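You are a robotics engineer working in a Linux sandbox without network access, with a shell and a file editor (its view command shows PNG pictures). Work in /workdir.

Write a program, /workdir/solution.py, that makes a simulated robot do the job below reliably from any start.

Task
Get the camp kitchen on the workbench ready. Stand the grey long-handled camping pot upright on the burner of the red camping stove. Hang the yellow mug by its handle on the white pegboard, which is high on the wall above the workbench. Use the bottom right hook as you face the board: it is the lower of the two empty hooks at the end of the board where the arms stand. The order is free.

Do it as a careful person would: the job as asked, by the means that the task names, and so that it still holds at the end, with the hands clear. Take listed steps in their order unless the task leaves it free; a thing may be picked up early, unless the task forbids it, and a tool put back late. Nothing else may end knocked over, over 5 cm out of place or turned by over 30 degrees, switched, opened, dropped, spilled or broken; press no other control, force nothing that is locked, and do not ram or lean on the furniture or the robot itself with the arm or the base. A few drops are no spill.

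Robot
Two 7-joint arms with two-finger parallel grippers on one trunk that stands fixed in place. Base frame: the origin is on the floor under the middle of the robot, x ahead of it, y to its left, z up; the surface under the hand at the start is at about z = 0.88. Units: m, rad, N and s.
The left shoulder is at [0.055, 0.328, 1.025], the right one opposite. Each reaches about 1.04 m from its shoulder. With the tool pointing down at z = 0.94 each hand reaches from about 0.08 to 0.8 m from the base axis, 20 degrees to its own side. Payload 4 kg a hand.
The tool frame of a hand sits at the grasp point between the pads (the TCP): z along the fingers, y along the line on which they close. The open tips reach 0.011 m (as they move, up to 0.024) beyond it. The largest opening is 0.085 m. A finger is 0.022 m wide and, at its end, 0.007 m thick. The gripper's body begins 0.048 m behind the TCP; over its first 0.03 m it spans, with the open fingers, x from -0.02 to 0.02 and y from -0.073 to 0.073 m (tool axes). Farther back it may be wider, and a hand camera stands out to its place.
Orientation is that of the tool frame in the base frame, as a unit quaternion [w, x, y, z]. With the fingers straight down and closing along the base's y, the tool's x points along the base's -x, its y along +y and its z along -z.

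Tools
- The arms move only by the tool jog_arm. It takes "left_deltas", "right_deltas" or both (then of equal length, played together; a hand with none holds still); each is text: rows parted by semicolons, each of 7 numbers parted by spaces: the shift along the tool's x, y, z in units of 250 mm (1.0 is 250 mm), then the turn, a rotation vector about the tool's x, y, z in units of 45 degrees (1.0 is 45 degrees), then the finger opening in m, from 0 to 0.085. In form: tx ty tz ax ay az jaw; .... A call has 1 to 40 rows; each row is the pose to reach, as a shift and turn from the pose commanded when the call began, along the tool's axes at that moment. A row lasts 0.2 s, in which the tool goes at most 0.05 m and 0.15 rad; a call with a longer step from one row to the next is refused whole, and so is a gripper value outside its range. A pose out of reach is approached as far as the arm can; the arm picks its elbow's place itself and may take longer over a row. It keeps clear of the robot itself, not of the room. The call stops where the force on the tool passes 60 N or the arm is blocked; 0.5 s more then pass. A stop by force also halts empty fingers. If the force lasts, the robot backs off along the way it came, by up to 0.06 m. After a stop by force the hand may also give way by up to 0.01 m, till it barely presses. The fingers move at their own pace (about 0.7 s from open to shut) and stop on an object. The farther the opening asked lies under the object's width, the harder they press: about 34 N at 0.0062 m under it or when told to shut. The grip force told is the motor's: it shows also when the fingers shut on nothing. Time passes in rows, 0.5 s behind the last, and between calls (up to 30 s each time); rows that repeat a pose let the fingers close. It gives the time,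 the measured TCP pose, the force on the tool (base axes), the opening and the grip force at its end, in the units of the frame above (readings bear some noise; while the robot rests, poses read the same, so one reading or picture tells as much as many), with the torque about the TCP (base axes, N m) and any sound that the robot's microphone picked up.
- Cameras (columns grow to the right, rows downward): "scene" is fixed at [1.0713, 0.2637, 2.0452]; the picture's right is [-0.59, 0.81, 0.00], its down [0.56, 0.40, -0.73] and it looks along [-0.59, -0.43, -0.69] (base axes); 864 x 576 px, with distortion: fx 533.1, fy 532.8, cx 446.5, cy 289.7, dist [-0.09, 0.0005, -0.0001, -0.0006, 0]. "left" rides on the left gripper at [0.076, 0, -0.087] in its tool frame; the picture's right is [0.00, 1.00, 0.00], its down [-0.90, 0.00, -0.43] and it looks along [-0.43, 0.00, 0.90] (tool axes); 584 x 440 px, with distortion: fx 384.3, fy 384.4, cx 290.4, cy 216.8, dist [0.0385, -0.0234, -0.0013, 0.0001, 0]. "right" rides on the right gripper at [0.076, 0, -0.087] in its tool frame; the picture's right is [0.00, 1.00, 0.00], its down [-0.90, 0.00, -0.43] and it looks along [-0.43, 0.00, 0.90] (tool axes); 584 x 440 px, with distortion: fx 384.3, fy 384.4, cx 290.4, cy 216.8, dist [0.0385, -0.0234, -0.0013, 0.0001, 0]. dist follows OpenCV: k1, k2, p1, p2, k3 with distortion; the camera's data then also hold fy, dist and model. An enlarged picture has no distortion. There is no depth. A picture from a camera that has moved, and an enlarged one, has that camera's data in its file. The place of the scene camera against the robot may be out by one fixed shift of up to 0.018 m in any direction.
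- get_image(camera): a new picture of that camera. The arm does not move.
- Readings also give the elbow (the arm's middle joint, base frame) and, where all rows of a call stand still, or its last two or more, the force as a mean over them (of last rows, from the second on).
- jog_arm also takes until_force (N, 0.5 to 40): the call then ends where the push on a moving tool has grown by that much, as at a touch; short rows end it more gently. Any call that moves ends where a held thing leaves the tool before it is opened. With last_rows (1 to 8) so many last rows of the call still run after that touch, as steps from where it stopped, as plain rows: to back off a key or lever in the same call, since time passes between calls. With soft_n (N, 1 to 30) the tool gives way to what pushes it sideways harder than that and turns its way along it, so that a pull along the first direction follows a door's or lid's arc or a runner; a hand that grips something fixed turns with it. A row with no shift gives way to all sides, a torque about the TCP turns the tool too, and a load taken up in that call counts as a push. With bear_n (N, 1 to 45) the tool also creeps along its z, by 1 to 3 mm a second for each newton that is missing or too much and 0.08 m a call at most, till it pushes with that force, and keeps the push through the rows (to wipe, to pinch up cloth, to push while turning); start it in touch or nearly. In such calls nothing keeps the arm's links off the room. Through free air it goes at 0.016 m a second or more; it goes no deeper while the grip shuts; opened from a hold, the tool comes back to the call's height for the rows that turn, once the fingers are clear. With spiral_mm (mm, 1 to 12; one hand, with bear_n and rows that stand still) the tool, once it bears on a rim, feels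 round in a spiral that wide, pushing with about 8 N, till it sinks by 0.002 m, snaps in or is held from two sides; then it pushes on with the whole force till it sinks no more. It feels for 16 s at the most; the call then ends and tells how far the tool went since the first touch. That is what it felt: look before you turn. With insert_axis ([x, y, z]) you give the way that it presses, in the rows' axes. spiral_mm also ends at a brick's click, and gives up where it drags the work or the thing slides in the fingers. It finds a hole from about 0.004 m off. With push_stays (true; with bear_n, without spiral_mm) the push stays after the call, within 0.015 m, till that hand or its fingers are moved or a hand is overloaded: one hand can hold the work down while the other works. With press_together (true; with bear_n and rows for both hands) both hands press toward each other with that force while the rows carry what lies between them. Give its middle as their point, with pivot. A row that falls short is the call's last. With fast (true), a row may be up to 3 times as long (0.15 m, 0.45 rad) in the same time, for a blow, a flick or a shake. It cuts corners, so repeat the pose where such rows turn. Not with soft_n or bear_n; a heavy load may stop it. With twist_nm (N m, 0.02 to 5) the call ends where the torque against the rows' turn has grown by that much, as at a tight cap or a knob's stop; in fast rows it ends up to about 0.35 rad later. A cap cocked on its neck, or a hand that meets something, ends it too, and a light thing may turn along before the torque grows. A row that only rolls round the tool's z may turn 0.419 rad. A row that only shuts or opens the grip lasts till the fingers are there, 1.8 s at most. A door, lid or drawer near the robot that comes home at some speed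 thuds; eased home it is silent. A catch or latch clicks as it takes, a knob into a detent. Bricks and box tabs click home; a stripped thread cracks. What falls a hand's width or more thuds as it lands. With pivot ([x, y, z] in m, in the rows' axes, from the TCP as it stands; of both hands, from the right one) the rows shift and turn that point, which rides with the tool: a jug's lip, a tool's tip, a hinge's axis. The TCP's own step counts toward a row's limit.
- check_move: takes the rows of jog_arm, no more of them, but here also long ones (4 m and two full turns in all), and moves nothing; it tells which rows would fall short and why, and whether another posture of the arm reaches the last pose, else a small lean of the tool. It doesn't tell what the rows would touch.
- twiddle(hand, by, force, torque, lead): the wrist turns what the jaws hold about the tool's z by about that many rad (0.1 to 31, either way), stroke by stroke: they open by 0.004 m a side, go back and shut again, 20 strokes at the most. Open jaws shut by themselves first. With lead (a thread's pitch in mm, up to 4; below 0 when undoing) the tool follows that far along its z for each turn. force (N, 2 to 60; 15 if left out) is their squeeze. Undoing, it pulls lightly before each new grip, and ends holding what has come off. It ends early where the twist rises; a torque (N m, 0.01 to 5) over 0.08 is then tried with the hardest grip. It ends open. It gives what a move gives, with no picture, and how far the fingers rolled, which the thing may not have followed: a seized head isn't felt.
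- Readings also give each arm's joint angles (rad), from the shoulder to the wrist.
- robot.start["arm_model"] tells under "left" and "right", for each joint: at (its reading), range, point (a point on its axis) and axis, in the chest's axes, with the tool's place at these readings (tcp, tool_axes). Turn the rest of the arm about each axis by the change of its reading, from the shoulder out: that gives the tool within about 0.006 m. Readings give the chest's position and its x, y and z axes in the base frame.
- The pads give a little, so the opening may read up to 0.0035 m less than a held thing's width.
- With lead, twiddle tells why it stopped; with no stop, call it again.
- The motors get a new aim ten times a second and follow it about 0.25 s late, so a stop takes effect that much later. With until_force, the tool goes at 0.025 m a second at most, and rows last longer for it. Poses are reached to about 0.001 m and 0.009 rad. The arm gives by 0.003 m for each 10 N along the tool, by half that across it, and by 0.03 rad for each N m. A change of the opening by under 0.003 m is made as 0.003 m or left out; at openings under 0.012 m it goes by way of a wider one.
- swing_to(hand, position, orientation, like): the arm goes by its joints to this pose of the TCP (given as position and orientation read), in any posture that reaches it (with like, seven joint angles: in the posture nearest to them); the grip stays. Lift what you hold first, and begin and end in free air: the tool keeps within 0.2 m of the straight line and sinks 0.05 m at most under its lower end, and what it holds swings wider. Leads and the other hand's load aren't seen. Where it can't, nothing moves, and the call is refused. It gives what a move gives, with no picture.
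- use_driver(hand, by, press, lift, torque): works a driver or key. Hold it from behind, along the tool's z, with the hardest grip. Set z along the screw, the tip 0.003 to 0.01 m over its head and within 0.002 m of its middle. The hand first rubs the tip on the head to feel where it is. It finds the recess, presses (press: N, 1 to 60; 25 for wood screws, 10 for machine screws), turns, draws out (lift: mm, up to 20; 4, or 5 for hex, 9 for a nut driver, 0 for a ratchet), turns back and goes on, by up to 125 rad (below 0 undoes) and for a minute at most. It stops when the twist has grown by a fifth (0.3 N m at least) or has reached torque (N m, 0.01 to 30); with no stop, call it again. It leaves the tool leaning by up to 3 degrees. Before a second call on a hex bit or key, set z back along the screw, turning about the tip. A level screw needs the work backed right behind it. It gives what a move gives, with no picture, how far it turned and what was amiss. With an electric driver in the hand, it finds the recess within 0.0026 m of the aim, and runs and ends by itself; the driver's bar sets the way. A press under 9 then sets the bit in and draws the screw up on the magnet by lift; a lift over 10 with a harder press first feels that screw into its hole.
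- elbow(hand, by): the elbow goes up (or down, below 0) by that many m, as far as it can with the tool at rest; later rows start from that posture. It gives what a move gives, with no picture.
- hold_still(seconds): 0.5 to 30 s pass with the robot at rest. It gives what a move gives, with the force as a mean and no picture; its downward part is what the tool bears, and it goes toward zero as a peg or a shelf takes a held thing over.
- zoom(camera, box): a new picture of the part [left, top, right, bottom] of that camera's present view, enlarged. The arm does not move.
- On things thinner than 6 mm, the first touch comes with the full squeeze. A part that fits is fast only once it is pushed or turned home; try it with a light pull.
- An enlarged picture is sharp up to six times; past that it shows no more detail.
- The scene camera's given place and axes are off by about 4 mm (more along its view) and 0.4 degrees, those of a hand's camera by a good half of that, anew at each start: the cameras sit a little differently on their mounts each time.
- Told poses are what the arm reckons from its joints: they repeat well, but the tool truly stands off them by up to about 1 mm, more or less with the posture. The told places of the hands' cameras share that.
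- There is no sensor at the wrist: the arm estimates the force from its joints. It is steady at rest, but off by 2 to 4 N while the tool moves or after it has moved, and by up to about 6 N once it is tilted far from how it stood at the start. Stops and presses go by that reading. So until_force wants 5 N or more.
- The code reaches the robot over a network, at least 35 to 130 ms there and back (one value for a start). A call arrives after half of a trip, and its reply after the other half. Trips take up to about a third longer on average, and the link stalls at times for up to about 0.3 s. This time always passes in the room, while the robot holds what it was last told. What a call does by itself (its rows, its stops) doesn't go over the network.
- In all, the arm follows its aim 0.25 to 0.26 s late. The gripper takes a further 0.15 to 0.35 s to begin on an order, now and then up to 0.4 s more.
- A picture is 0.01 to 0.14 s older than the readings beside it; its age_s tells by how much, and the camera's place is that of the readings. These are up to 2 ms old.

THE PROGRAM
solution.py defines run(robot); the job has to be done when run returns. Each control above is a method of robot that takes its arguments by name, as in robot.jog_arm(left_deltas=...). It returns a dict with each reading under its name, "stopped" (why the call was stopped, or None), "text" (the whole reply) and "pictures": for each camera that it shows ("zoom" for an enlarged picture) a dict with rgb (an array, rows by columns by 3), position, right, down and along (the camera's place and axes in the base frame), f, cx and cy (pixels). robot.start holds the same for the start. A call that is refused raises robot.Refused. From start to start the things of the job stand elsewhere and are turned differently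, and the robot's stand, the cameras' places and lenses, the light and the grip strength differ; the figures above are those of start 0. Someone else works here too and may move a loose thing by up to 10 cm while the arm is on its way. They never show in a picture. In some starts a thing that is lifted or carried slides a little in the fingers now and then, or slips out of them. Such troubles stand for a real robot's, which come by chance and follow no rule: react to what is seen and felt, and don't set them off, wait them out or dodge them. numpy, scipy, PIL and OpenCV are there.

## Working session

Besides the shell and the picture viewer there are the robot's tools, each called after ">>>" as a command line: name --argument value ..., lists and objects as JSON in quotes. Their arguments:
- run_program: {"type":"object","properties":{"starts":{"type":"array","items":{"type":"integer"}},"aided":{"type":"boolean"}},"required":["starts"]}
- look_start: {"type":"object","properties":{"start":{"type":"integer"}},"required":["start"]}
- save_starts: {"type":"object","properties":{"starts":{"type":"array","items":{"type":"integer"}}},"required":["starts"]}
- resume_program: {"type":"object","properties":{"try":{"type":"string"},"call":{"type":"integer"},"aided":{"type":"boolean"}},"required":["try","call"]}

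Start 0 reads:
time_s: 0.0
left_position: [0.3739, 0.3358, 1.1298]
left_orientation: [0.0, 0.0, 1.0, 0.002]
left_contact_force: [0.0, 0.0, 0.0]
left_ft_torque: [0.0, 0.0, 0.0]
left_width: 0.0851
left_gripper_force: 0.1
left_joint angles: [-1.861, -0.258, -1.456, 1.566, -0.253, 1.604, -2.74]
left_elbow: [0.082, 0.218, 1.4299]
right_position: [0.3739, -0.3354, 1.1294]
right_orientation: [0.001, 0.0, 1.0, 0.0]
right_contact_force: [0.0, 0.0, 0.0]
right_ft_torque: [0.0, 0.0, 0.0]
right_width: 0.0851
right_gripper_force: 0.0
right_joint angles: [-1.915, -0.384, -1.332, 1.567, -0.375, 1.66, -2.576]
right_elbow: [0.1049, -0.173, 1.413]
chest position: [0.0, -0.0001, 1.0248]
chest axes: [[1.0, 0.0, 0.0], [0.0, 1.0, 0.0], [0.0, 0.0, 1.0]]
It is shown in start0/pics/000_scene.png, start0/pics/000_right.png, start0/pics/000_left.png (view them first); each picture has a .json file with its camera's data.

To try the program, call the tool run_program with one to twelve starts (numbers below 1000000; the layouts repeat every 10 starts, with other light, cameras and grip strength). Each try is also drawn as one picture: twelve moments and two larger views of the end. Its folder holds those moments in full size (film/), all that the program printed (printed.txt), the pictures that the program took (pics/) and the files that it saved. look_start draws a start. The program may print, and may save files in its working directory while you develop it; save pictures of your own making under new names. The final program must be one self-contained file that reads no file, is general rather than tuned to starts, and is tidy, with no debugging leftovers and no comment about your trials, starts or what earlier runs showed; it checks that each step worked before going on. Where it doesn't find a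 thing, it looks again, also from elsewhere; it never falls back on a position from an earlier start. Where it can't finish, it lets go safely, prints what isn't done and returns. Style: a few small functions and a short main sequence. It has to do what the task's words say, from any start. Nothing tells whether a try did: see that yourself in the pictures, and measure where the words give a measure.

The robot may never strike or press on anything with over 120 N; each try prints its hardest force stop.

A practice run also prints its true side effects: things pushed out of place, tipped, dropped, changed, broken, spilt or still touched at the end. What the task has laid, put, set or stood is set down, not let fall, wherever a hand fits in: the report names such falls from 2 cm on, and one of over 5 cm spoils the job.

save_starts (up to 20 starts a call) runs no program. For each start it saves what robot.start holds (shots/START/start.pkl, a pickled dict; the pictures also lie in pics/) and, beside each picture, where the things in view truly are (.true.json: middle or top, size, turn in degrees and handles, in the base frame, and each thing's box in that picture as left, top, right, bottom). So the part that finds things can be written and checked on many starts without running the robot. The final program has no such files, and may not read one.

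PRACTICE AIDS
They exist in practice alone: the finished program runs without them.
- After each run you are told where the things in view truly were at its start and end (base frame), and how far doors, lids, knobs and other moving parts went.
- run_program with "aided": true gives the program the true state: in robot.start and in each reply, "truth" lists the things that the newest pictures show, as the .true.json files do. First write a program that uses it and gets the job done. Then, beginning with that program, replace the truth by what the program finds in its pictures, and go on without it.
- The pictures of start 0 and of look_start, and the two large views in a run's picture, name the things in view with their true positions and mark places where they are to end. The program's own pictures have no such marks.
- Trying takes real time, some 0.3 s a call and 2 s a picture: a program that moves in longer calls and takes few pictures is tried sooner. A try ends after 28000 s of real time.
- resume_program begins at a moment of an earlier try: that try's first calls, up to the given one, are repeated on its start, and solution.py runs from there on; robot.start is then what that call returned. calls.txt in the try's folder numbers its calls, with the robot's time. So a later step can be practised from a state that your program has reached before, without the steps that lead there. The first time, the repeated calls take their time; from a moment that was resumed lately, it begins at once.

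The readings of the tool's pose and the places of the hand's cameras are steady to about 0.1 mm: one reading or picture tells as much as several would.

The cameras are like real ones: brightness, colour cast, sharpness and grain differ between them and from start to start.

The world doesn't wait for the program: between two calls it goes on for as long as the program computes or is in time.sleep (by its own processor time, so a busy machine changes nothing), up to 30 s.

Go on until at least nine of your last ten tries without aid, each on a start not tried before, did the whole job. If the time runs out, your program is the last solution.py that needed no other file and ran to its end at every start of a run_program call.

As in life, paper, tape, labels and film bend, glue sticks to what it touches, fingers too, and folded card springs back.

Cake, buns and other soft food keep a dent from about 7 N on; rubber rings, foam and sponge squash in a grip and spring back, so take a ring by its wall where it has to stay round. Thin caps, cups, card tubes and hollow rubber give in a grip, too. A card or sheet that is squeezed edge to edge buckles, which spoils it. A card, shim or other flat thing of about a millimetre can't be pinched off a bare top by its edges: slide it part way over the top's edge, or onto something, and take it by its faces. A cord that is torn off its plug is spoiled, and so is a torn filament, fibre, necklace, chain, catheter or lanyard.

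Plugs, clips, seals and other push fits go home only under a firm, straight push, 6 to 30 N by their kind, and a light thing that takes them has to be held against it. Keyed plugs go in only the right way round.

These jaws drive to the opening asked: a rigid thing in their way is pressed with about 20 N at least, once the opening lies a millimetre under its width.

```bash
cd /workdir; ls -laR . | head -50; cat start0/pics/*.json; nproc; free -g; python3 -c "import cv2, scipy, numpy; print(cv2.__version__, scipy.__version__, numpy.__version__)"; pip list 2>/dev/null
```

```text
.:
total 16
drwxr-xr-x  4 agent agent 4096 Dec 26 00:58 .
drwxr-xr-x 22 root  root  4096 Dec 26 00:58 ..
drwxr-xr-x  2 agent agent 4096 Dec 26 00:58 pics
drwxr-xr-x  3 agent agent 4096 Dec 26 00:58 start0

./pics:
total 8
drwxr-xr-x 2 agent agent 4096 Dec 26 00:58 .
drwxr-xr-x 4 agent agent 4096 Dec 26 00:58 ..

./start0:
total 12
drwxr-xr-x 3 agent agent 4096 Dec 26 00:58 .
drwxr-xr-x 4 agent agent 4096 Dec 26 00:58 ..
drwxr-xr-x 2 agent agent 4096 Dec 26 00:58 pics

./start0/pics:
total 1280
drwxr-xr-x 2 agent agent   4096 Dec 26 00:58 .
drwxr-xr-x 3 agent agent   4096 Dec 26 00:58 ..
-rw-r--r-- 1 agent agent    274 Jan  1  1970 000_left.json
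-rw-r--r-- 1 agent agent 268873 Jan  1  1970 000_left.png
-rw-r--r-- 1 agent agent    275 Jan  1  1970 000_right.json
-rw-r--r-- 1 agent agent 319826 Jan  1  1970 000_right.png
-rw-r--r-- 1 agent agent    274 Jan  1  1970 000_scene.json
-rw-r--r-- 1 agent agent 695946 Jan  1  1970 000_scene.png
{"position": [0.2989, 0.3366, 1.2167], "right": [0.0014, 1.0, 0.0027], "down": [0.9024, -0.0024, 0.4309], "along": [0.4309, 0.0019, -0.9024], "f": 384.3, "cx": 290.4, "cy": 216.8, "fy": 384.4, "dist": [0.0385, -0.0234, -0.0013, 0.0001, 0], "model": "radial", "age_s": 0.108}{"position": [0.2981, -0.3348, 1.2161], "right": [-0.0002, 1.0, -0.002], "down": [0.9017, 0.001, 0.4324], "along": [0.4324, -0.0018, -0.9017], "f": 384.3, "cx": 290.4, "cy": 216.8, "fy": 384.4, "dist": [0.0385, -0.0234, -0.0013, 0.0001, 0], "model": "radial", "age_s": 0.105}{"position": [1.0713, 0.2637, 2.0452], "right": [-0.5864, 0.81, 0.0], "down": [0.5575, 0.4036, -0.7254], "along": [-0.5876, -0.4254, -0.6883], "f": 533.1, "cx": 446.5, "cy": 289.7, "fy": 532.8, "dist": [-0.09, 0.0005, -0.0001, -0.0006, 0], "model": "radial", "age_s": 0.101}2
               total        used        free      shared  buff/cache   available
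Mem:               3           0           3           0           0           3
Swap:              0           0           0
4.12.0 1.16.1 2.3.5
```

View /workdir/start0/pics/000_scene.png

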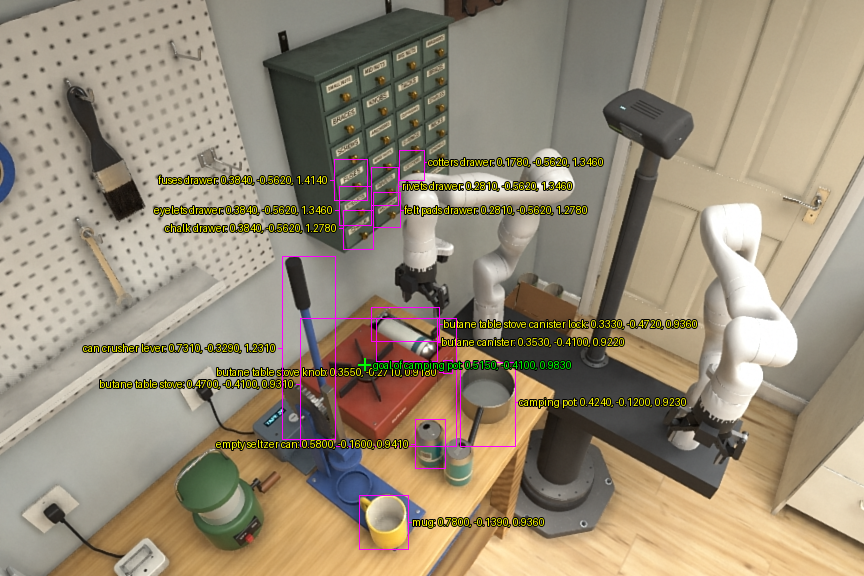

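View /workdir/start0/pics/000_right.png

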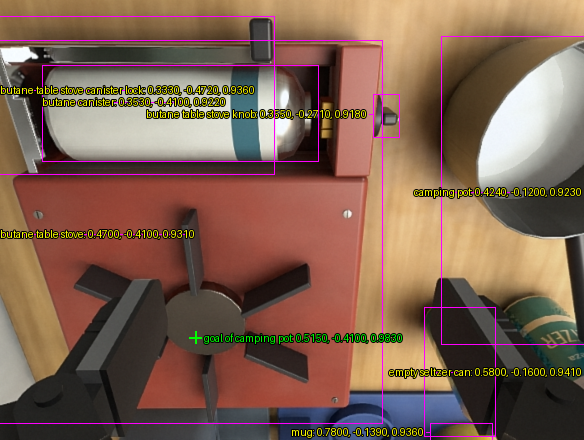

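View /workdir/start0/pics/000_left.png

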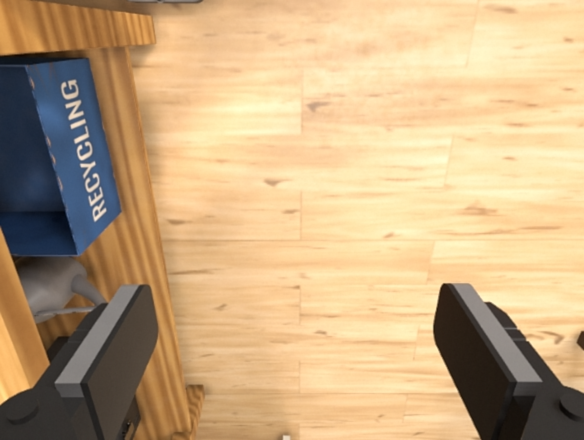

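>>> save_starts --starts '[0,1,2,3,4,5,6,7,8,9,10,11,12,13,14,15,16,17,18,19]'

```text
shots/0: start.pkl, pics/000_scene.true.json, pics/000_right.true.json, pics/000_left.true.json
shots/1: start.pkl, pics/000_scene.true.json, pics/000_right.true.json, pics/000_left.true.json
shots/2: start.pkl, pics/000_scene.true.json, pics/000_right.true.json, pics/000_left.true.json
shots/3: start.pkl, pics/000_scene.true.json, pics/000_right.true.json, pics/000_left.true.json
shots/4: start.pkl, pics/000_scene.true.json, pics/000_right.true.json, pics/000_left.true.json
shots/5: start.pkl, pics/000_scene.true.json, pics/000_right.true.json, pics/000_left.true.json
shots/6: start.pkl, pics/000_scene.true.json, pics/000_right.true.json, pics/000_left.true.json
shots/7: start.pkl, pics/000_scene.true.json, pics/000_right.true.json, pics/000_left.true.json
shots/8: start.pkl, pics/000_scene.true.json, pics/000_right.true.json, pics/000_left.true.json
shots/9: start.pkl, pics/000_scene.true.json, pics/000_right.true.json, pics/000_left.true.json
shots/10: start.pkl, pics/000_scene.true.json, pics/000_right.true.json, pics/000_left.true.json
shots/11: start.pkl, pics/000_scene.true.json, pics/000_right.true.json, pics/000_left.true.json
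shots/12: start.pkl, pics/000_scene.true.json, pics/000_right.true.json, pics/000_left.true.json
shots/13: start.pkl, pics/000_scene.true.json, pics/000_right.true.json, pics/000_left.true.json
shots/14: start.pkl, pics/000_scene.true.json, pics/000_right.true.json, pics/000_left.true.json
shots/15: start.pkl, pics/000_scene.true.json, pics/000_right.true.json, pics/000_left.true.json
shots/16: start.pkl, pics/000_scene.true.json, pics/000_right.true.json, pics/000_left.true.json
shots/17: start.pkl, pics/000_scene.true.json, pics/000_right.true.json, pics/000_left.true.json
shots/18: start.pkl, pics/000_scene.true.json, pics/000_right.true.json, pics/000_left.true.json
shots/19: start.pkl, pics/000_scene.true.json, pics/000_right.true.json, pics/000_left.true.json
```

```bash
cd /workdir; ls -R shots/0; cat shots/0/pics/000_scene.true.json; echo; python3 -c "
import pickle
s=pickle.load(open('shots/0/start.pkl','rb'))
for k,v in s.items():
    if k=='pictures':
        for c,p in v.items(): print(c,{a:(b if a!='rgb' else b.shape) for a,b in p.items()})
    else: print(k,':',v)
"
```

```text
shots/0:
pics
start.pkl

shots/0/pics:
000_left.json
000_left.png
000_left.true.json
000_right.json
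000_right.png
000_right.true.json
000_scene.json
000_scene.png
000_scene.true.json
{"time_s": 0.0, "things": [{"name": "camping pot", "centre": [0.424, -0.12, 0.923], "size": [0.14, 0.247, 0.086], "yaw": 110.0, "tilt": 0, "foot_top_z": [0.88, 0.966], "box": [460, 362, 515, 446]}, {"name": "butane table stove trivet", "top": [0.515, -0.41, 0.983], "size": [0.18, 0.18], "yaw": 180.0}, {"name": "mug", "centre": [0.78, -0.139, 0.936], "size": [0.119, 0.08, 0.095], "yaw": -90.0, "tilt": 0, "foot_top_z": [0.888, 0.983], "handles": [[0.78, -0.191, 0.942]], "box": [359, 495, 408, 549]}, {"name": "bottom right pegboard hook", "top": [0.632, -0.571, 1.553], "size": [0.006, 0.042], "yaw": 180.0}, {"name": "butane table stove knob", "centre": [0.355, -0.271, 0.918], "handles": [[0.355, -0.265, 0.918]], "moves": "turns", "axis": [0.0, -1.0, 0.0], "pivot": [0.355, -0.28, 0.918], "now": 0.0, "shut_open": [0.0, 180.0], "box": [443, 360, 452, 373]}, {"name": "butane canister", "centre": [0.353, -0.41, 0.922], "size": [0.068, 0.186, 0.068], "yaw": 180.0, "tilt": 3, "foot_top_z": [0.886, 0.958], "box": [376, 318, 437, 361]}, {"name": "butane table stove canister lock", "centre": [0.333, -0.472, 0.936], "handles": [[0.3, -0.355, 0.952]], "moves": "slides", "axis": [0.0, 1.0, 0.0], "now": 0.0, "shut_open": [0.0, 0.016], "box": [371, 307, 439, 341]}, {"name": "butane table stove", "centre": [0.47, -0.41, 0.931], "size": [0.33, 0.26, 0.103], "yaw": 180.0, "tilt": 0, "foot_top_z": [0.88, 0.983], "box": [300, 318, 456, 446]}, {"name": "chalk drawer", "centre": [0.384, -0.562, 1.278], "handles": [[0.384, -0.493, 1.276]], "moves": "slides", "axis": [0.0, 1.0, 0.0], "now": 0.0, "shut_open": [0.0, 0.105], "box": [343, 210, 373, 249]}, {"name": "felt pads drawer", "centre": [0.281, -0.562, 1.278], "handles":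 [[0.281, -0.493, 1.276]], "moves": "slides", "axis": [0.0, 1.0, 0.0], "now": 0.0, "shut_open": [0.0, 0.105], "box": [373, 192, 400, 227]}, {"name": "eyelets drawer", "centre": [0.384, -0.562, 1.346], "handles": [[0.384, -0.493, 1.344]], "moves": "slides", "axis": [0.0, 1.0, 0.0], "now": 0.0, "shut_open": [0.0, 0.105], "box": [339, 186, 371, 225]}, {"name": "rivets drawer", "centre": [0.281, -0.562, 1.346], "handles": [[0.281, -0.493, 1.344]], "moves": "slides", "axis": [0.0, 1.0, 0.0], "now": 0.0, "shut_open": [0.0, 0.105], "box": [371, 167, 398, 205]}, {"name": "empty seltzer can", "centre": [0.58, -0.16, 0.941], "size": [0.066, 0.066, 0.122], "yaw": -20.0, "tilt": 0, "foot_top_z": [0.88, 1.002], "box": [415, 419, 445, 468]}, {"name": "fuses drawer", "centre": [0.384, -0.562, 1.414], "handles": [[0.384, -0.493, 1.412]], "moves": "slides", "axis": [0.0, 1.0, 0.0], "now": 0.0, "shut_open": [0.0, 0.105], "box": [334, 159, 367, 200]}, {"name": "cotters drawer", "centre": [0.178, -0.562, 1.346], "handles": [[0.178, -0.493, 1.344]], "moves": "slides", "axis": [0.0, 1.0, 0.0], "now": 0.0, "shut_open": [0.0, 0.105], "box": [399, 150, 424, 180]}, {"name": "can crusher lever", "centre": [0.731, -0.329, 1.231], "handles": [[0.705, -0.322, 1.453]], "moves": "turns", "axis": [1.0, 0.0, 0.0], "pivot": [0.75, -0.333, 1.13], "now": 88.0, "shut_open": [0.0, 88.0], "box": [282, 256, 335, 439]}]}
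stopped : None
text : time_s: 0.0
left_position: [0.3739, 0.3358, 1.1298]
left_orientation: [0.0, 0.0, 1.0, 0.002]
left_contact_force: [0.0, 0.0, 0.0]
left_ft_torque: [0.0, 0.0, 0.0]
left_width: 0.0851
left_gripper_force: 0.1
left_joint angles: [-1.861, -0.258, -1.456, 1.566, -0.253, 1.604, -2.74]
left_elbow: [0.082, 0.218, 1.4299]
right_position: [0.3739, -0.3354, 1.1294]
right_orientation: [0.001, 0.0, 1.0, 0.0]
right_contact_force: [0.0, 0.0, 0.0]
right_ft_torque: [0.0, 0.0, 0.0]
right_width: 0.0851
right_gripper_force: 0.0
right_joint angles: [-1.915, -0.384, -1.332, 1.567, -0.375, 1.66, -2.576]
right_elbow: [0.1049, -0.173, 1.413]
chest position: [0.0, -0.0001, 1.0248]
chest axes: [[1.0, 0.0, 0.0], [0.0, 1.0, 0.0], [0.0, 0.0, 1.0]]
time_s : 0.0
left_position : [0.3739, 0.3358, 1.1298]
left_orientation : [0.0, 0.0, 1.0, 0.002]
left_contact_force : [0.0, 0.0, 0.0]
left_ft_torque : [0.0, 0.0, 0.0]
left_width : 0.0851
left_gripper_force : 0.1
left_joint angles : [-1.861, -0.258, -1.456, 1.566, -0.253, 1.604, -2.74]
left_elbow : [0.082, 0.218, 1.4299]
right_position : [0.3739, -0.3354, 1.1294]
right_orientation : [0.001, 0.0, 1.0, 0.0]
right_contact_force : [0.0, 0.0, 0.0]
right_ft_torque : [0.0, 0.0, 0.0]
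right_width : 0.0851
right_gripper_force : 0.0
right_joint angles : [-1.915, -0.384, -1.332, 1.567, -0.375, 1.66, -2.576]
right_elbow : [0.1049, -0.173, 1.413]
chest position : [0.0, -0.0001, 1.0248]
chest axes : [[1.0, 0.0, 0.0], [0.0, 1.0, 0.0], [0.0, 0.0, 1.0]]
scene {'position': array([1.0713, 0.2637, 2.0452]), 'right': array([-0.5864,  0.81  ,  0.    ]), 'down': array([ 0.5575,  0.4036, -0.7254]), 'along': array([-0.5876, -0.4254, -0.6883]), 'f': 533.1, 'cx': 446.5, 'cy': 289.7, 'fy': 532.8, 'dist': array([-0.09  ,  0.0005, -0.0001, -0.0006,  0.    ]), 'model': 'radial', 'age_s': 0.101, 'rgb': (576, 864, 3)}
right {'position': array([ 0.2981, -0.3348,  1.2161]), 'right': array([-2.e-04,  1.e+00, -2.e-03]), 'down': array([0.9017, 0.001 , 0.4324]), 'along': array([ 0.4324, -0.0018, -0.9017]), 'f': 384.3, 'cx': 290.4, 'cy': 216.8, 'fy': 384.4, 'dist': array([ 0.0385, -0.0234, -0.0013,  0.0001,  0.    ]), 'model': 'radial', 'age_s': 0.105, 'rgb': (440, 584, 3)}
left {'position': array([0.2989, 0.3366, 1.2167]), 'right': array([0.0014, 1.    , 0.0027]), 'down': array([ 0.9024, -0.0024,  0.4309]), 'along': array([ 0.4309,  0.0019, -0.9024]), 'f': 384.3, 'cx': 290.4, 'cy': 216.8, 'fy': 384.4, 'dist': array([ 0.0385, -0.0234, -0.0013,  0.0001,  0.    ]), 'model': 'radial', 'age_s': 0.108, 'rgb': (440, 584, 3)}
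arm_model : {'left': {'at': [-1.86087, -0.25761, -1.4556, 1.56556, -0.2529, 1.60343, -2.74052], 'range': [[-3.05433, 3.05433], [-2.19911, 2.19911], [-3.05433, 3.05433], [0.03491, 2.53073], [-3.05433, 3.05433], [-2.04204, 2.04204], [-3.05433, 3.05433]], 'point': [[0.06, 0.33, -0.1284], [0.0549, 0.3285, 0.0], [0.0641, 0.2753, 0.2034], [0.0819, 0.2182, 0.4053], [0.2762, 0.2937, 0.4108], [0.3737, 0.3348, 0.4144], [0.3739, 0.3352, 0.247]], 'axis': [[0.0, 0.0, -1.0], [-0.9582, -0.286, 0.0], [0.0729, -0.2442, 0.967], [-0.3848, 0.8876, 0.2531], [0.9205, 0.3893, 0.0343], [-0.3896, 0.921, 0.0033], [0.0002, 0.0036, -1.0]], 'slides': [False, False, False, False, False, False, False], 'tcp': [0.3739, 0.3357, 0.1049], 'tool_axes': [[-1.0, 0.0009, -0.0002], [0.0009, 1.0, 0.0036], [0.0002, 0.0036, -1.0]]}, 'right': {'at': [-1.91463, -0.38432, -1.33134, 1.56818, -0.37472, 1.66051, -2.57541], 'range': [[-3.05433, 3.05433], [-2.19911, 2.19911], [-3.05433, 3.05433], [0.03491, 2.53073], [-3.05433, 3.05433], [-2.04204, 2.04204], [-3.05433, 3.05433]], 'point': [[0.06, -0.33, -0.1284], [0.0549, -0.3282, 0.0], [0.0755, -0.2518, 0.195], [0.1055, -0.1727, 0.3878], [0.2841, -0.279, 0.4045], [0.3732, -0.3353, 0.4142], [0.3736, -0.3353, 0.2467]], 'axis': [[0.0, 0.0, 1.0], [0.9414, -0.3372, 0.0], [-0.1264, -0.3529, -0.9271], [0.5269, 0.768, -0.3642], [-0.8408, 0.5336, -0.0914], [0.5358, 0.8444, 0.0003], [-0.0016, 0.0007, 1.0]], 'slides': [False, False, False, False, False, False, False], 'tcp': [0.3738, -0.3354, 0.1047], 'tool_axes': [[-1.0, -0.0008, -0.0016], [-0.0008, 1.0, -0.0007], [0.0016, -0.0007, -1.0]]}}
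```

View /workdir/shots/0/pics/000_scene.png

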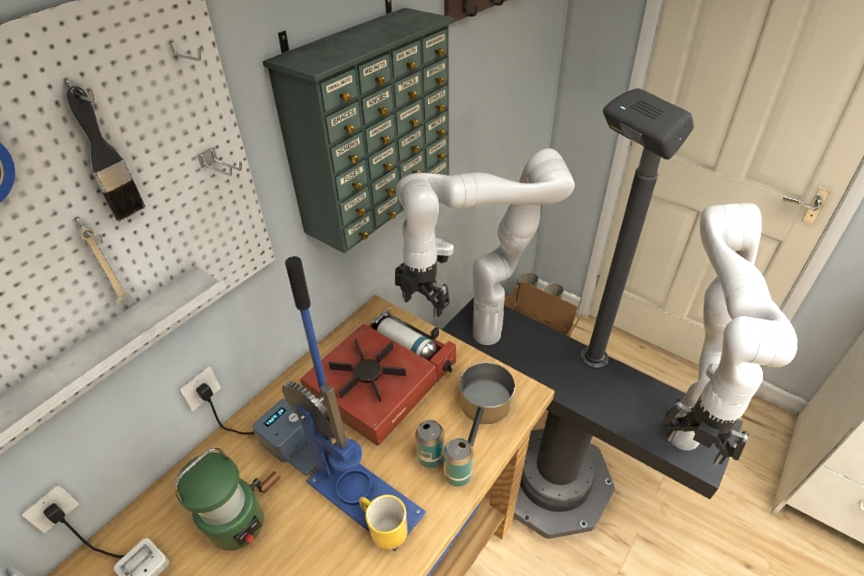

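```bash
cd /workdir; mkdir -p dev; python3 -c "
import json,pickle,numpy as np
for i in range(20):
    s=pickle.load(open(f'shots/{i}/start.pkl','rb'))
    t={}
    for c in ['left','right','scene']:
        for x in json.load(open(f'shots/{i}/pics/000_{c}.true.json'))['things']: t[x['name']]=x
    print('---',i, s['pictures']['scene']['position'], s['pictures']['scene']['along'], s['pictures']['scene']['f'], s['right_position'], s['chest position'])
    for n in t:
        if 'drawer' in n and 'chalk' not in n: continue
        if 'knob' in n or 'canister' in n: continue
        x=t[n]; print('  ',n,x.get('centre',x.get('top')),x.get('size'),x.get('yaw'),x.get('foot_top_z'),x.get('handles'))
"
python3 -c "
from PIL import Image
for k in range(3):
    im=Image.new('RGB',(864*2,576*2))
    for j in range(4):
        im.paste(Image.open(f'shots/{1+k*4+j}/pics/000_scene.png'),((j%2)*864,(j//2)*576))
    im.save(f'dev/m{k}.png')
"
```

```text
--- 0 [1.0713 0.2637 2.0452] [-0.5876 -0.4254 -0.6883] 533.1 [0.3739, -0.3354, 1.1294] [0.0, -0.0001, 1.0248]
   camping pot [0.424, -0.12, 0.923] [0.14, 0.247, 0.086] 110.0 [0.88, 0.966] None
   butane table stove trivet [0.515, -0.41, 0.983] [0.18, 0.18] 180.0 None None
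   mug [0.78, -0.139, 0.936] [0.119, 0.08, 0.095] -90.0 [0.888, 0.983] [[0.78, -0.191, 0.942]]
   bottom right pegboard hook [0.632, -0.571, 1.553] [0.006, 0.042] 180.0 None None
   butane table stove [0.47, -0.41, 0.931] [0.33, 0.26, 0.103] 180.0 [0.88, 0.983] None
   chalk drawer [0.384, -0.562, 1.278] None None None [[0.384, -0.493, 1.276]]
   empty seltzer can [0.58, -0.16, 0.941] [0.066, 0.066, 0.122] -20.0 [0.88, 1.002] None
   can crusher lever [0.731, -0.329, 1.231] None None None [[0.705, -0.322, 1.453]]
--- 1 [1.0501 0.4223 1.9493] [-0.5867 -0.5593 -0.5856] 516.4 [0.3735, -0.3352, 1.1294] [0.0001, -0.0, 1.0248]
   camping pot [0.424, -0.12, 0.923] [0.14, 0.247, 0.086] 110.0 [0.88, 0.966] None
   butane table stove trivet [0.515, -0.41, 0.983] [0.18, 0.18] 180.0 None None
   mug [0.78, -0.139, 0.936] [0.119, 0.08, 0.095] -90.0 [0.888, 0.983] [[0.78, -0.191, 0.942]]
   bottom right pegboard hook [0.632, -0.571, 1.553] [0.006, 0.042] 180.0 None None
   butane table stove [0.47, -0.41, 0.931] [0.33, 0.26, 0.103] 180.0 [0.88, 0.983] None
   chalk drawer [0.384, -0.562, 1.278] None None None [[0.384, -0.493, 1.276]]
   empty seltzer can [0.58, -0.16, 0.941] [0.066, 0.066, 0.122] -20.0 [0.88, 1.002] None
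   can crusher lever [0.731, -0.329, 1.231] None None None [[0.705, -0.322, 1.453]]
--- 2 [1.0049 0.7235 2.244 ] [-0.4012 -0.651  -0.6444] 636.9 [0.3742, -0.3353, 1.1294] [0.0, -0.0001, 1.025]
   camping pot [0.424, -0.17, 0.923] [0.14, 0.247, 0.086] 110.0 [0.88, 0.966] None
   butane table stove trivet [0.515, -0.46, 0.983] [0.18, 0.18] 180.0 None None
   mug [0.78, -0.189, 0.936] [0.119, 0.08, 0.095] -90.0 [0.888, 0.983] [[0.78, -0.241, 0.942]]
   bottom right pegboard hook [0.632, -0.621, 1.553] [0.006, 0.042] 180.0 None None
   butane table stove [0.47, -0.46, 0.931] [0.33, 0.26, 0.103] 180.0 [0.88, 0.983] None
   empty seltzer can [0.58, -0.13, 0.941] [0.066, 0.066, 0.122] -90.0 [0.88, 1.002] None
   chalk drawer [0.384, -0.612, 1.278] None None None [[0.384, -0.543, 1.276]]
   can crusher lever [0.731, -0.379, 1.231] None None None [[0.705, -0.372, 1.453]]
--- 3 [0.3543 0.5161 2.0724] [ 0.1806 -0.7336 -0.6552] 519.5 [0.3736, -0.3356, 1.1294] [0.0, -0.0001, 1.0249]
   camping pot [0.474, -0.12, 0.923] [0.14, 0.247, 0.086] 110.0 [0.88, 0.966] None
   butane table stove trivet [0.565, -0.41, 0.983] [0.18, 0.18] 180.0 None None
   mug [0.83, -0.139, 0.936] [0.119, 0.08, 0.095] -90.0 [0.888, 0.983] [[0.83, -0.191, 0.942]]
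   bottom right pegboard hook [0.682, -0.571, 1.553] [0.006, 0.042] 180.0 None None
   chalk drawer [0.434, -0.562, 1.278] None None None [[0.434, -0.493, 1.276]]
   butane table stove [0.52, -0.41, 0.931] [0.33, 0.26, 0.103] 180.0 [0.88, 0.983] None
   empty seltzer can [0.63, -0.16, 0.941] [0.066, 0.066, 0.122] -20.0 [0.88, 1.002] None
--- 4 [0.8623 0.5116 2.0027] [-0.4085 -0.6551 -0.6356] 501.6 [0.374, -0.3348, 1.1298] [-0.0001, 0.0, 1.0248]
   camping pot [0.424, -0.12, 0.923] [0.14, 0.247, 0.086] 110.0 [0.88, 0.966] None
   butane table stove trivet [0.515, -0.41, 0.983] [0.18, 0.18] 180.0 None None
   mug [0.78, -0.139, 0.936] [0.119, 0.08, 0.095] -90.0 [0.888, 0.983] [[0.78, -0.191, 0.942]]
   bottom right pegboard hook [0.632, -0.571, 1.553] [0.006, 0.042] 180.0 None None
   butane table stove [0.47, -0.41, 0.931] [0.33, 0.26, 0.103] 180.0 [0.88, 0.983] None
   chalk drawer [0.384, -0.562, 1.278] None None None [[0.384, -0.493, 1.276]]
   empty seltzer can [0.58, -0.16, 0.941] [0.066, 0.066, 0.122] -20.0 [0.88, 1.002] None
--- 5 [0.7564 0.4557 2.1207] [-0.2417 -0.7132 -0.658 ] 576.4 [0.374, -0.3351, 1.1292] [0.0001, -0.0001, 1.0247]
   camping pot [0.474, -0.22, 0.923] [0.14, 0.247, 0.086] 110.0 [0.88, 0.966] None
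   butane table stove trivet [0.565, -0.51, 0.983] [0.18, 0.18] 180.0 None None
   mug [0.83, -0.239, 0.936] [0.119, 0.08, 0.095] -90.0 [0.888, 0.983] [[0.83, -0.291, 0.942]]
   bottom right pegboard hook [0.682, -0.671, 1.553] [0.006, 0.042] 180.0 None None
   butane table stove [0.52, -0.51, 0.931] [0.33, 0.26, 0.103] 180.0 [0.88, 0.983] None
   empty seltzer can [0.63, -0.18, 0.941] [0.066, 0.066, 0.122] -90.0 [0.88, 1.002] None
   chalk drawer [0.434, -0.662, 1.278] None None None [[0.434, -0.593, 1.276]]
--- 6 [1.1927 0.3655 1.8406] [-0.7117 -0.4935 -0.4999] 506.0 [0.3734, -0.3353, 1.1294] [0.0001, 0.0001, 1.0247]
   camping pot [0.424, -0.12, 0.923] [0.14, 0.247, 0.086] 110.0 [0.88, 0.966] None
   butane table stove trivet [0.515, -0.41, 0.983] [0.18, 0.18] 180.0 None None
   mug [0.78, -0.139, 0.936] [0.119, 0.08, 0.095] -90.0 [0.888, 0.983] [[0.78, -0.191, 0.942]]
   bottom right pegboard hook [0.632, -0.571, 1.553] [0.006, 0.042] 180.0 None None
   butane table stove [0.47, -0.41, 0.931] [0.33, 0.26, 0.103] 180.0 [0.88, 0.983] None
   chalk drawer [0.384, -0.562, 1.278] None None None [[0.384, -0.493, 1.276]]
   empty seltzer can [0.58, -0.16, 0.941] [0.066, 0.066, 0.122] -20.0 [0.88, 1.002] None
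   can crusher lever [0.731, -0.329, 1.231] None None None [[0.705, -0.322, 1.453]]
--- 7 [1.0217 0.3493 2.0731] [-0.5166 -0.5194 -0.6807] 546.3 [0.3738, -0.3351, 1.1295] [0.0002, 0.0001, 1.0248]
   camping pot [0.474, -0.17, 0.923] [0.14, 0.247, 0.086] 110.0 [0.88, 0.966] None
   butane table stove trivet [0.565, -0.46, 0.983] [0.18, 0.18] 180.0 None None
   mug [0.83, -0.189, 0.936] [0.119, 0.08, 0.095] -90.0 [0.888, 0.983] [[0.83, -0.241, 0.942]]
   bottom right pegboard hook [0.682, -0.621, 1.553] [0.006, 0.042] 180.0 None None
   butane table stove [0.52, -0.46, 0.931] [0.33, 0.26, 0.103] 180.0 [0.88, 0.983] None
   chalk drawer [0.434, -0.612, 1.278] None None None [[0.434, -0.543, 1.276]]
   empty seltzer can [0.63, -0.13, 0.941] [0.066, 0.066, 0.122] -90.0 [0.88, 1.002] None
--- 8 [ 1.0997 -0.2505  2.1166] [-0.5963  0.0038 -0.8027] 550.0 [0.3741, -0.3347, 1.13] [-0.0001, -0.0, 1.0249]
   camping pot [0.424, -0.12, 0.923] [0.14, 0.247, 0.086] 110.0 [0.88, 0.966] None
   butane table stove trivet [0.515, -0.41, 0.983] [0.18, 0.18] 180.0 None None
   mug [0.78, -0.139, 0.936] [0.119, 0.08, 0.095] -90.0 [0.888, 0.983] [[0.78, -0.191, 0.942]]
   bottom right pegboard hook [0.632, -0.571, 1.553] [0.006, 0.042] 180.0 None None
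   butane table stove [0.47, -0.41, 0.931] [0.33, 0.26, 0.103] 180.0 [0.88, 0.983] None
   chalk drawer [0.384, -0.562, 1.278] None None None [[0.384, -0.493, 1.276]]
   empty seltzer can [0.58, -0.16, 0.941] [0.066, 0.066, 0.122] -20.0 [0.88, 1.002] None
--- 9 [0.813  0.605  1.9268] [-0.3642 -0.7332 -0.5743] 490.8 [0.3739, -0.3361, 1.1297] [0.0001, -0.0, 1.0249]
   camping pot [0.424, -0.12, 0.923] [0.14, 0.247, 0.086] 110.0 [0.88, 0.966] None
   butane table stove trivet [0.515, -0.41, 0.983] [0.18, 0.18] 180.0 None None
   mug [0.78, -0.139, 0.936] [0.119, 0.08, 0.095] -90.0 [0.888, 0.983] [[0.78, -0.191, 0.942]]
   bottom right pegboard hook [0.632, -0.571, 1.553] [0.006, 0.042] 180.0 None None
   butane table stove [0.47, -0.41, 0.931] [0.33, 0.26, 0.103] 180.0 [0.88, 0.983] None
   chalk drawer [0.384, -0.562, 1.278] None None None [[0.384, -0.493, 1.276]]
   empty seltzer can [0.58, -0.16, 0.941] [0.066, 0.066, 0.122] -20.0 [0.88, 1.002] None
   can crusher lever [0.731, -0.329, 1.231] None None None [[0.705, -0.322, 1.453]]
--- 10 [ 1.159  -0.4333  2.0101] [-0.6786  0.1709 -0.7144] 529.9 [0.374, -0.3351, 1.1293] [0.0001, 0.0001, 1.0247]
   camping pot [0.424, -0.12, 0.923] [0.14, 0.247, 0.086] 110.0 [0.88, 0.966] None
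   butane table stove trivet [0.515, -0.41, 0.983] [0.18, 0.18] 180.0 None None
   mug [0.78, -0.139, 0.936] [0.119, 0.08, 0.095] -90.0 [0.888, 0.983] [[0.78, -0.191, 0.942]]
   bottom right pegboard hook [0.632, -0.571, 1.553] [0.006, 0.042] 180.0 None None
   butane table stove [0.47, -0.41, 0.931] [0.33, 0.26, 0.103] 180.0 [0.88, 0.983] None
   chalk drawer [0.384, -0.562, 1.278] None None None [[0.384, -0.493, 1.276]]
   empty seltzer can [0.58, -0.16, 0.941] [0.066, 0.066, 0.122] -20.0 [0.88, 1.002] None
--- 11 [1.1476 0.2517 1.9818] [-0.6571 -0.4066 -0.6348] 516.4 [0.3738, -0.3354, 1.1293] [0.0001, 0.0002, 1.0247]
   camping pot [0.424, -0.12, 0.923] [0.14, 0.247, 0.086] 110.0 [0.88, 0.966] None
   butane table stove trivet [0.515, -0.41, 0.983] [0.18, 0.18] 180.0 None None
   mug [0.78, -0.139, 0.936] [0.119, 0.08, 0.095] -90.0 [0.888, 0.983] [[0.78, -0.191, 0.942]]
   bottom right pegboard hook [0.632, -0.571, 1.553] [0.006, 0.042] 180.0 None None
   butane table stove [0.47, -0.41, 0.931] [0.33, 0.26, 0.103] 180.0 [0.88, 0.983] None
   chalk drawer [0.384, -0.562, 1.278] None None None [[0.384, -0.493, 1.276]]
   empty seltzer can [0.58, -0.16, 0.941] [0.066, 0.066, 0.122] -20.0 [0.88, 1.002] None
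--- 12 [ 1.14   -0.3984  2.0771] [-0.6346  0.1054 -0.7657] 551.2 [0.3737, -0.3354, 1.1296] [-0.0001, 0.0001, 1.0249]
   camping pot [0.424, -0.17, 0.923] [0.14, 0.247, 0.086] 110.0 [0.88, 0.966] None
   butane table stove trivet [0.515, -0.46, 0.983] [0.18, 0.18] 180.0 None None
   mug [0.78, -0.189, 0.936] [0.119, 0.08, 0.095] -90.0 [0.888, 0.983] [[0.78, -0.241, 0.942]]
   bottom right pegboard hook [0.632, -0.621, 1.553] [0.006, 0.042] 180.0 None None
   butane table stove [0.47, -0.46, 0.931] [0.33, 0.26, 0.103] 180.0 [0.88, 0.983] None
   empty seltzer can [0.58, -0.13, 0.941] [0.066, 0.066, 0.122] -90.0 [0.88, 1.002] None
   chalk drawer [0.384, -0.612, 1.278] None None None [[0.384, -0.543, 1.276]]
   can crusher lever [0.731, -0.379, 1.231] None None None [[0.705, -0.372, 1.453]]
--- 13 [0.794  0.6718 1.87  ] [-0.3087 -0.7936 -0.5243] 491.2 [0.3746, -0.3348, 1.13] [0.0001, -0.0003, 1.0248]
   camping pot [0.474, -0.12, 0.923] [0.14, 0.247, 0.086] 110.0 [0.88, 0.966] None
   butane table stove trivet [0.565, -0.41, 0.983] [0.18, 0.18] 180.0 None None
   mug [0.83, -0.139, 0.936] [0.119, 0.08, 0.095] -90.0 [0.888, 0.983] [[0.83, -0.191, 0.942]]
   bottom right pegboard hook [0.682, -0.571, 1.553] [0.006, 0.042] 180.0 None None
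   chalk drawer [0.434, -0.562, 1.278] None None None [[0.434, -0.493, 1.276]]
   butane table stove [0.52, -0.41, 0.931] [0.33, 0.26, 0.103] 180.0 [0.88, 0.983] None
   empty seltzer can [0.63, -0.16, 0.941] [0.066, 0.066, 0.122] -20.0 [0.88, 1.002] None
--- 14 [0.8839 0.6321 1.8431] [-0.4462 -0.7507 -0.4872] 508.1 [0.3738, -0.3351, 1.1293] [0.0001, 0.0001, 1.0248]
   camping pot [0.424, -0.12, 0.923] [0.14, 0.247, 0.086] 110.0 [0.88, 0.966] None
   butane table stove trivet [0.515, -0.41, 0.983] [0.18, 0.18] 180.0 None None
   mug [0.78, -0.139, 0.936] [0.119, 0.08, 0.095] -90.0 [0.888, 0.983] [[0.78, -0.191, 0.942]]
   bottom right pegboard hook [0.632, -0.571, 1.553] [0.006, 0.042] 180.0 None None
   butane table stove [0.47, -0.41, 0.931] [0.33, 0.26, 0.103] 180.0 [0.88, 0.983] None
   chalk drawer [0.384, -0.562, 1.278] None None None [[0.384, -0.493, 1.276]]
   empty seltzer can [0.58, -0.16, 0.941] [0.066, 0.066, 0.122] -20.0 [0.88, 1.002] None
   can crusher lever [0.731, -0.329, 1.231] None None None [[0.705, -0.322, 1.453]]
--- 15 [1.2524 0.2702 1.9368] [-0.7013 -0.4374 -0.5628] 534.4 [0.3739, -0.3357, 1.1297] [0.0, -0.0, 1.0246]
   camping pot [0.474, -0.22, 0.923] [0.14, 0.247, 0.086] 110.0 [0.88, 0.966] None
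   butane table stove trivet [0.565, -0.51, 0.983] [0.18, 0.18] 180.0 None None
   mug [0.83, -0.239, 0.936] [0.119, 0.08, 0.095] -90.0 [0.888, 0.983] [[0.83, -0.291, 0.942]]
   bottom right pegboard hook [0.682, -0.671, 1.553] [0.006, 0.042] 180.0 None None
   butane table stove [0.52, -0.51, 0.931] [0.33, 0.26, 0.103] 180.0 [0.88, 0.983] None
   empty seltzer can [0.63, -0.18, 0.941] [0.066, 0.066, 0.122] -90.0 [0.88, 1.002] None
   chalk drawer [0.434, -0.662, 1.278] None None None [[0.434, -0.593, 1.276]]
--- 16 [1.0358 0.3804 1.997 ] [-0.5692 -0.5276 -0.6306] 523.2 [0.3739, -0.3357, 1.1296] [0.0002, -0.0002, 1.0249]
   camping pot [0.424, -0.12, 0.923] [0.14, 0.247, 0.086] 110.0 [0.88, 0.966] None
   butane table stove trivet [0.515, -0.41, 0.983] [0.18, 0.18] 180.0 None None
   mug [0.78, -0.139, 0.936] [0.119, 0.08, 0.095] -90.0 [0.888, 0.983] [[0.78, -0.191, 0.942]]
   bottom right pegboard hook [0.632, -0.571, 1.553] [0.006, 0.042] 180.0 None None
   butane table stove [0.47, -0.41, 0.931] [0.33, 0.26, 0.103] 180.0 [0.88, 0.983] None
   chalk drawer [0.384, -0.562, 1.278] None None None [[0.384, -0.493, 1.276]]
   empty seltzer can [0.58, -0.16, 0.941] [0.066, 0.066, 0.122] -20.0 [0.88, 1.002] None
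   can crusher lever [0.731, -0.329, 1.231] None None None [[0.705, -0.322, 1.453]]
--- 17 [0.7608 0.6649 1.8877] [-0.268  -0.7936 -0.5461] 478.6 [0.374, -0.3355, 1.1295] [0.0, -0.0001, 1.0248]
   camping pot [0.474, -0.17, 0.923] [0.14, 0.247, 0.086] 110.0 [0.88, 0.966] None
   butane table stove trivet [0.565, -0.46, 0.983] [0.18, 0.18] 180.0 None None
   mug [0.83, -0.189, 0.936] [0.119, 0.08, 0.095] -90.0 [0.888, 0.983] [[0.83, -0.241, 0.942]]
   bottom right pegboard hook [0.682, -0.621, 1.553] [0.006, 0.042] 180.0 None None
   butane table stove [0.52, -0.46, 0.931] [0.33, 0.26, 0.103] 180.0 [0.88, 0.983] None
   chalk drawer [0.434, -0.612, 1.278] None None None [[0.434, -0.543, 1.276]]
   empty seltzer can [0.63, -0.13, 0.941] [0.066, 0.066, 0.122] -90.0 [0.88, 1.002] None
--- 18 [1.0989e+00 1.3000e-03 2.1160e+00] [-0.5945 -0.2076 -0.7768] 543.1 [0.3743, -0.3352, 1.1292] [-0.0, -0.0, 1.0248]
   camping pot [0.424, -0.12, 0.923] [0.14, 0.247, 0.086] 110.0 [0.88, 0.966] None
   butane table stove trivet [0.515, -0.41, 0.983] [0.18, 0.18] 180.0 None None
   mug [0.78, -0.139, 0.936] [0.119, 0.08, 0.095] -90.0 [0.888, 0.983] [[0.78, -0.191, 0.942]]
   bottom right pegboard hook [0.632, -0.571, 1.553] [0.006, 0.042] 180.0 None None
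   butane table stove [0.47, -0.41, 0.931] [0.33, 0.26, 0.103] 180.0 [0.88, 0.983] None
   chalk drawer [0.384, -0.562, 1.278] None None None [[0.384, -0.493, 1.276]]
   empty seltzer can [0.58, -0.16, 0.941] [0.066, 0.066, 0.122] -20.0 [0.88, 1.002] None
--- 19 [0.967  0.4739 1.9705] [-0.5165 -0.6162 -0.5945] 525.0 [0.3739, -0.3351, 1.1296] [0.0, 0.0001, 1.0248]
   camping pot [0.424, -0.12, 0.923] [0.14, 0.247, 0.086] 110.0 [0.88, 0.966] None
   butane table stove trivet [0.515, -0.41, 0.983] [0.18, 0.18] 180.0 None None
   mug [0.78, -0.139, 0.936] [0.119, 0.08, 0.095] -90.0 [0.888, 0.983] [[0.78, -0.191, 0.942]]
   bottom right pegboard hook [0.632, -0.571, 1.553] [0.006, 0.042] 180.0 None None
   butane table stove [0.47, -0.41, 0.931] [0.33, 0.26, 0.103] 180.0 [0.88, 0.983] None
   chalk drawer [0.384, -0.562, 1.278] None None None [[0.384, -0.493, 1.276]]
   empty seltzer can [0.58, -0.16, 0.941] [0.066, 0.066, 0.122] -20.0 [0.88, 1.002] None
```

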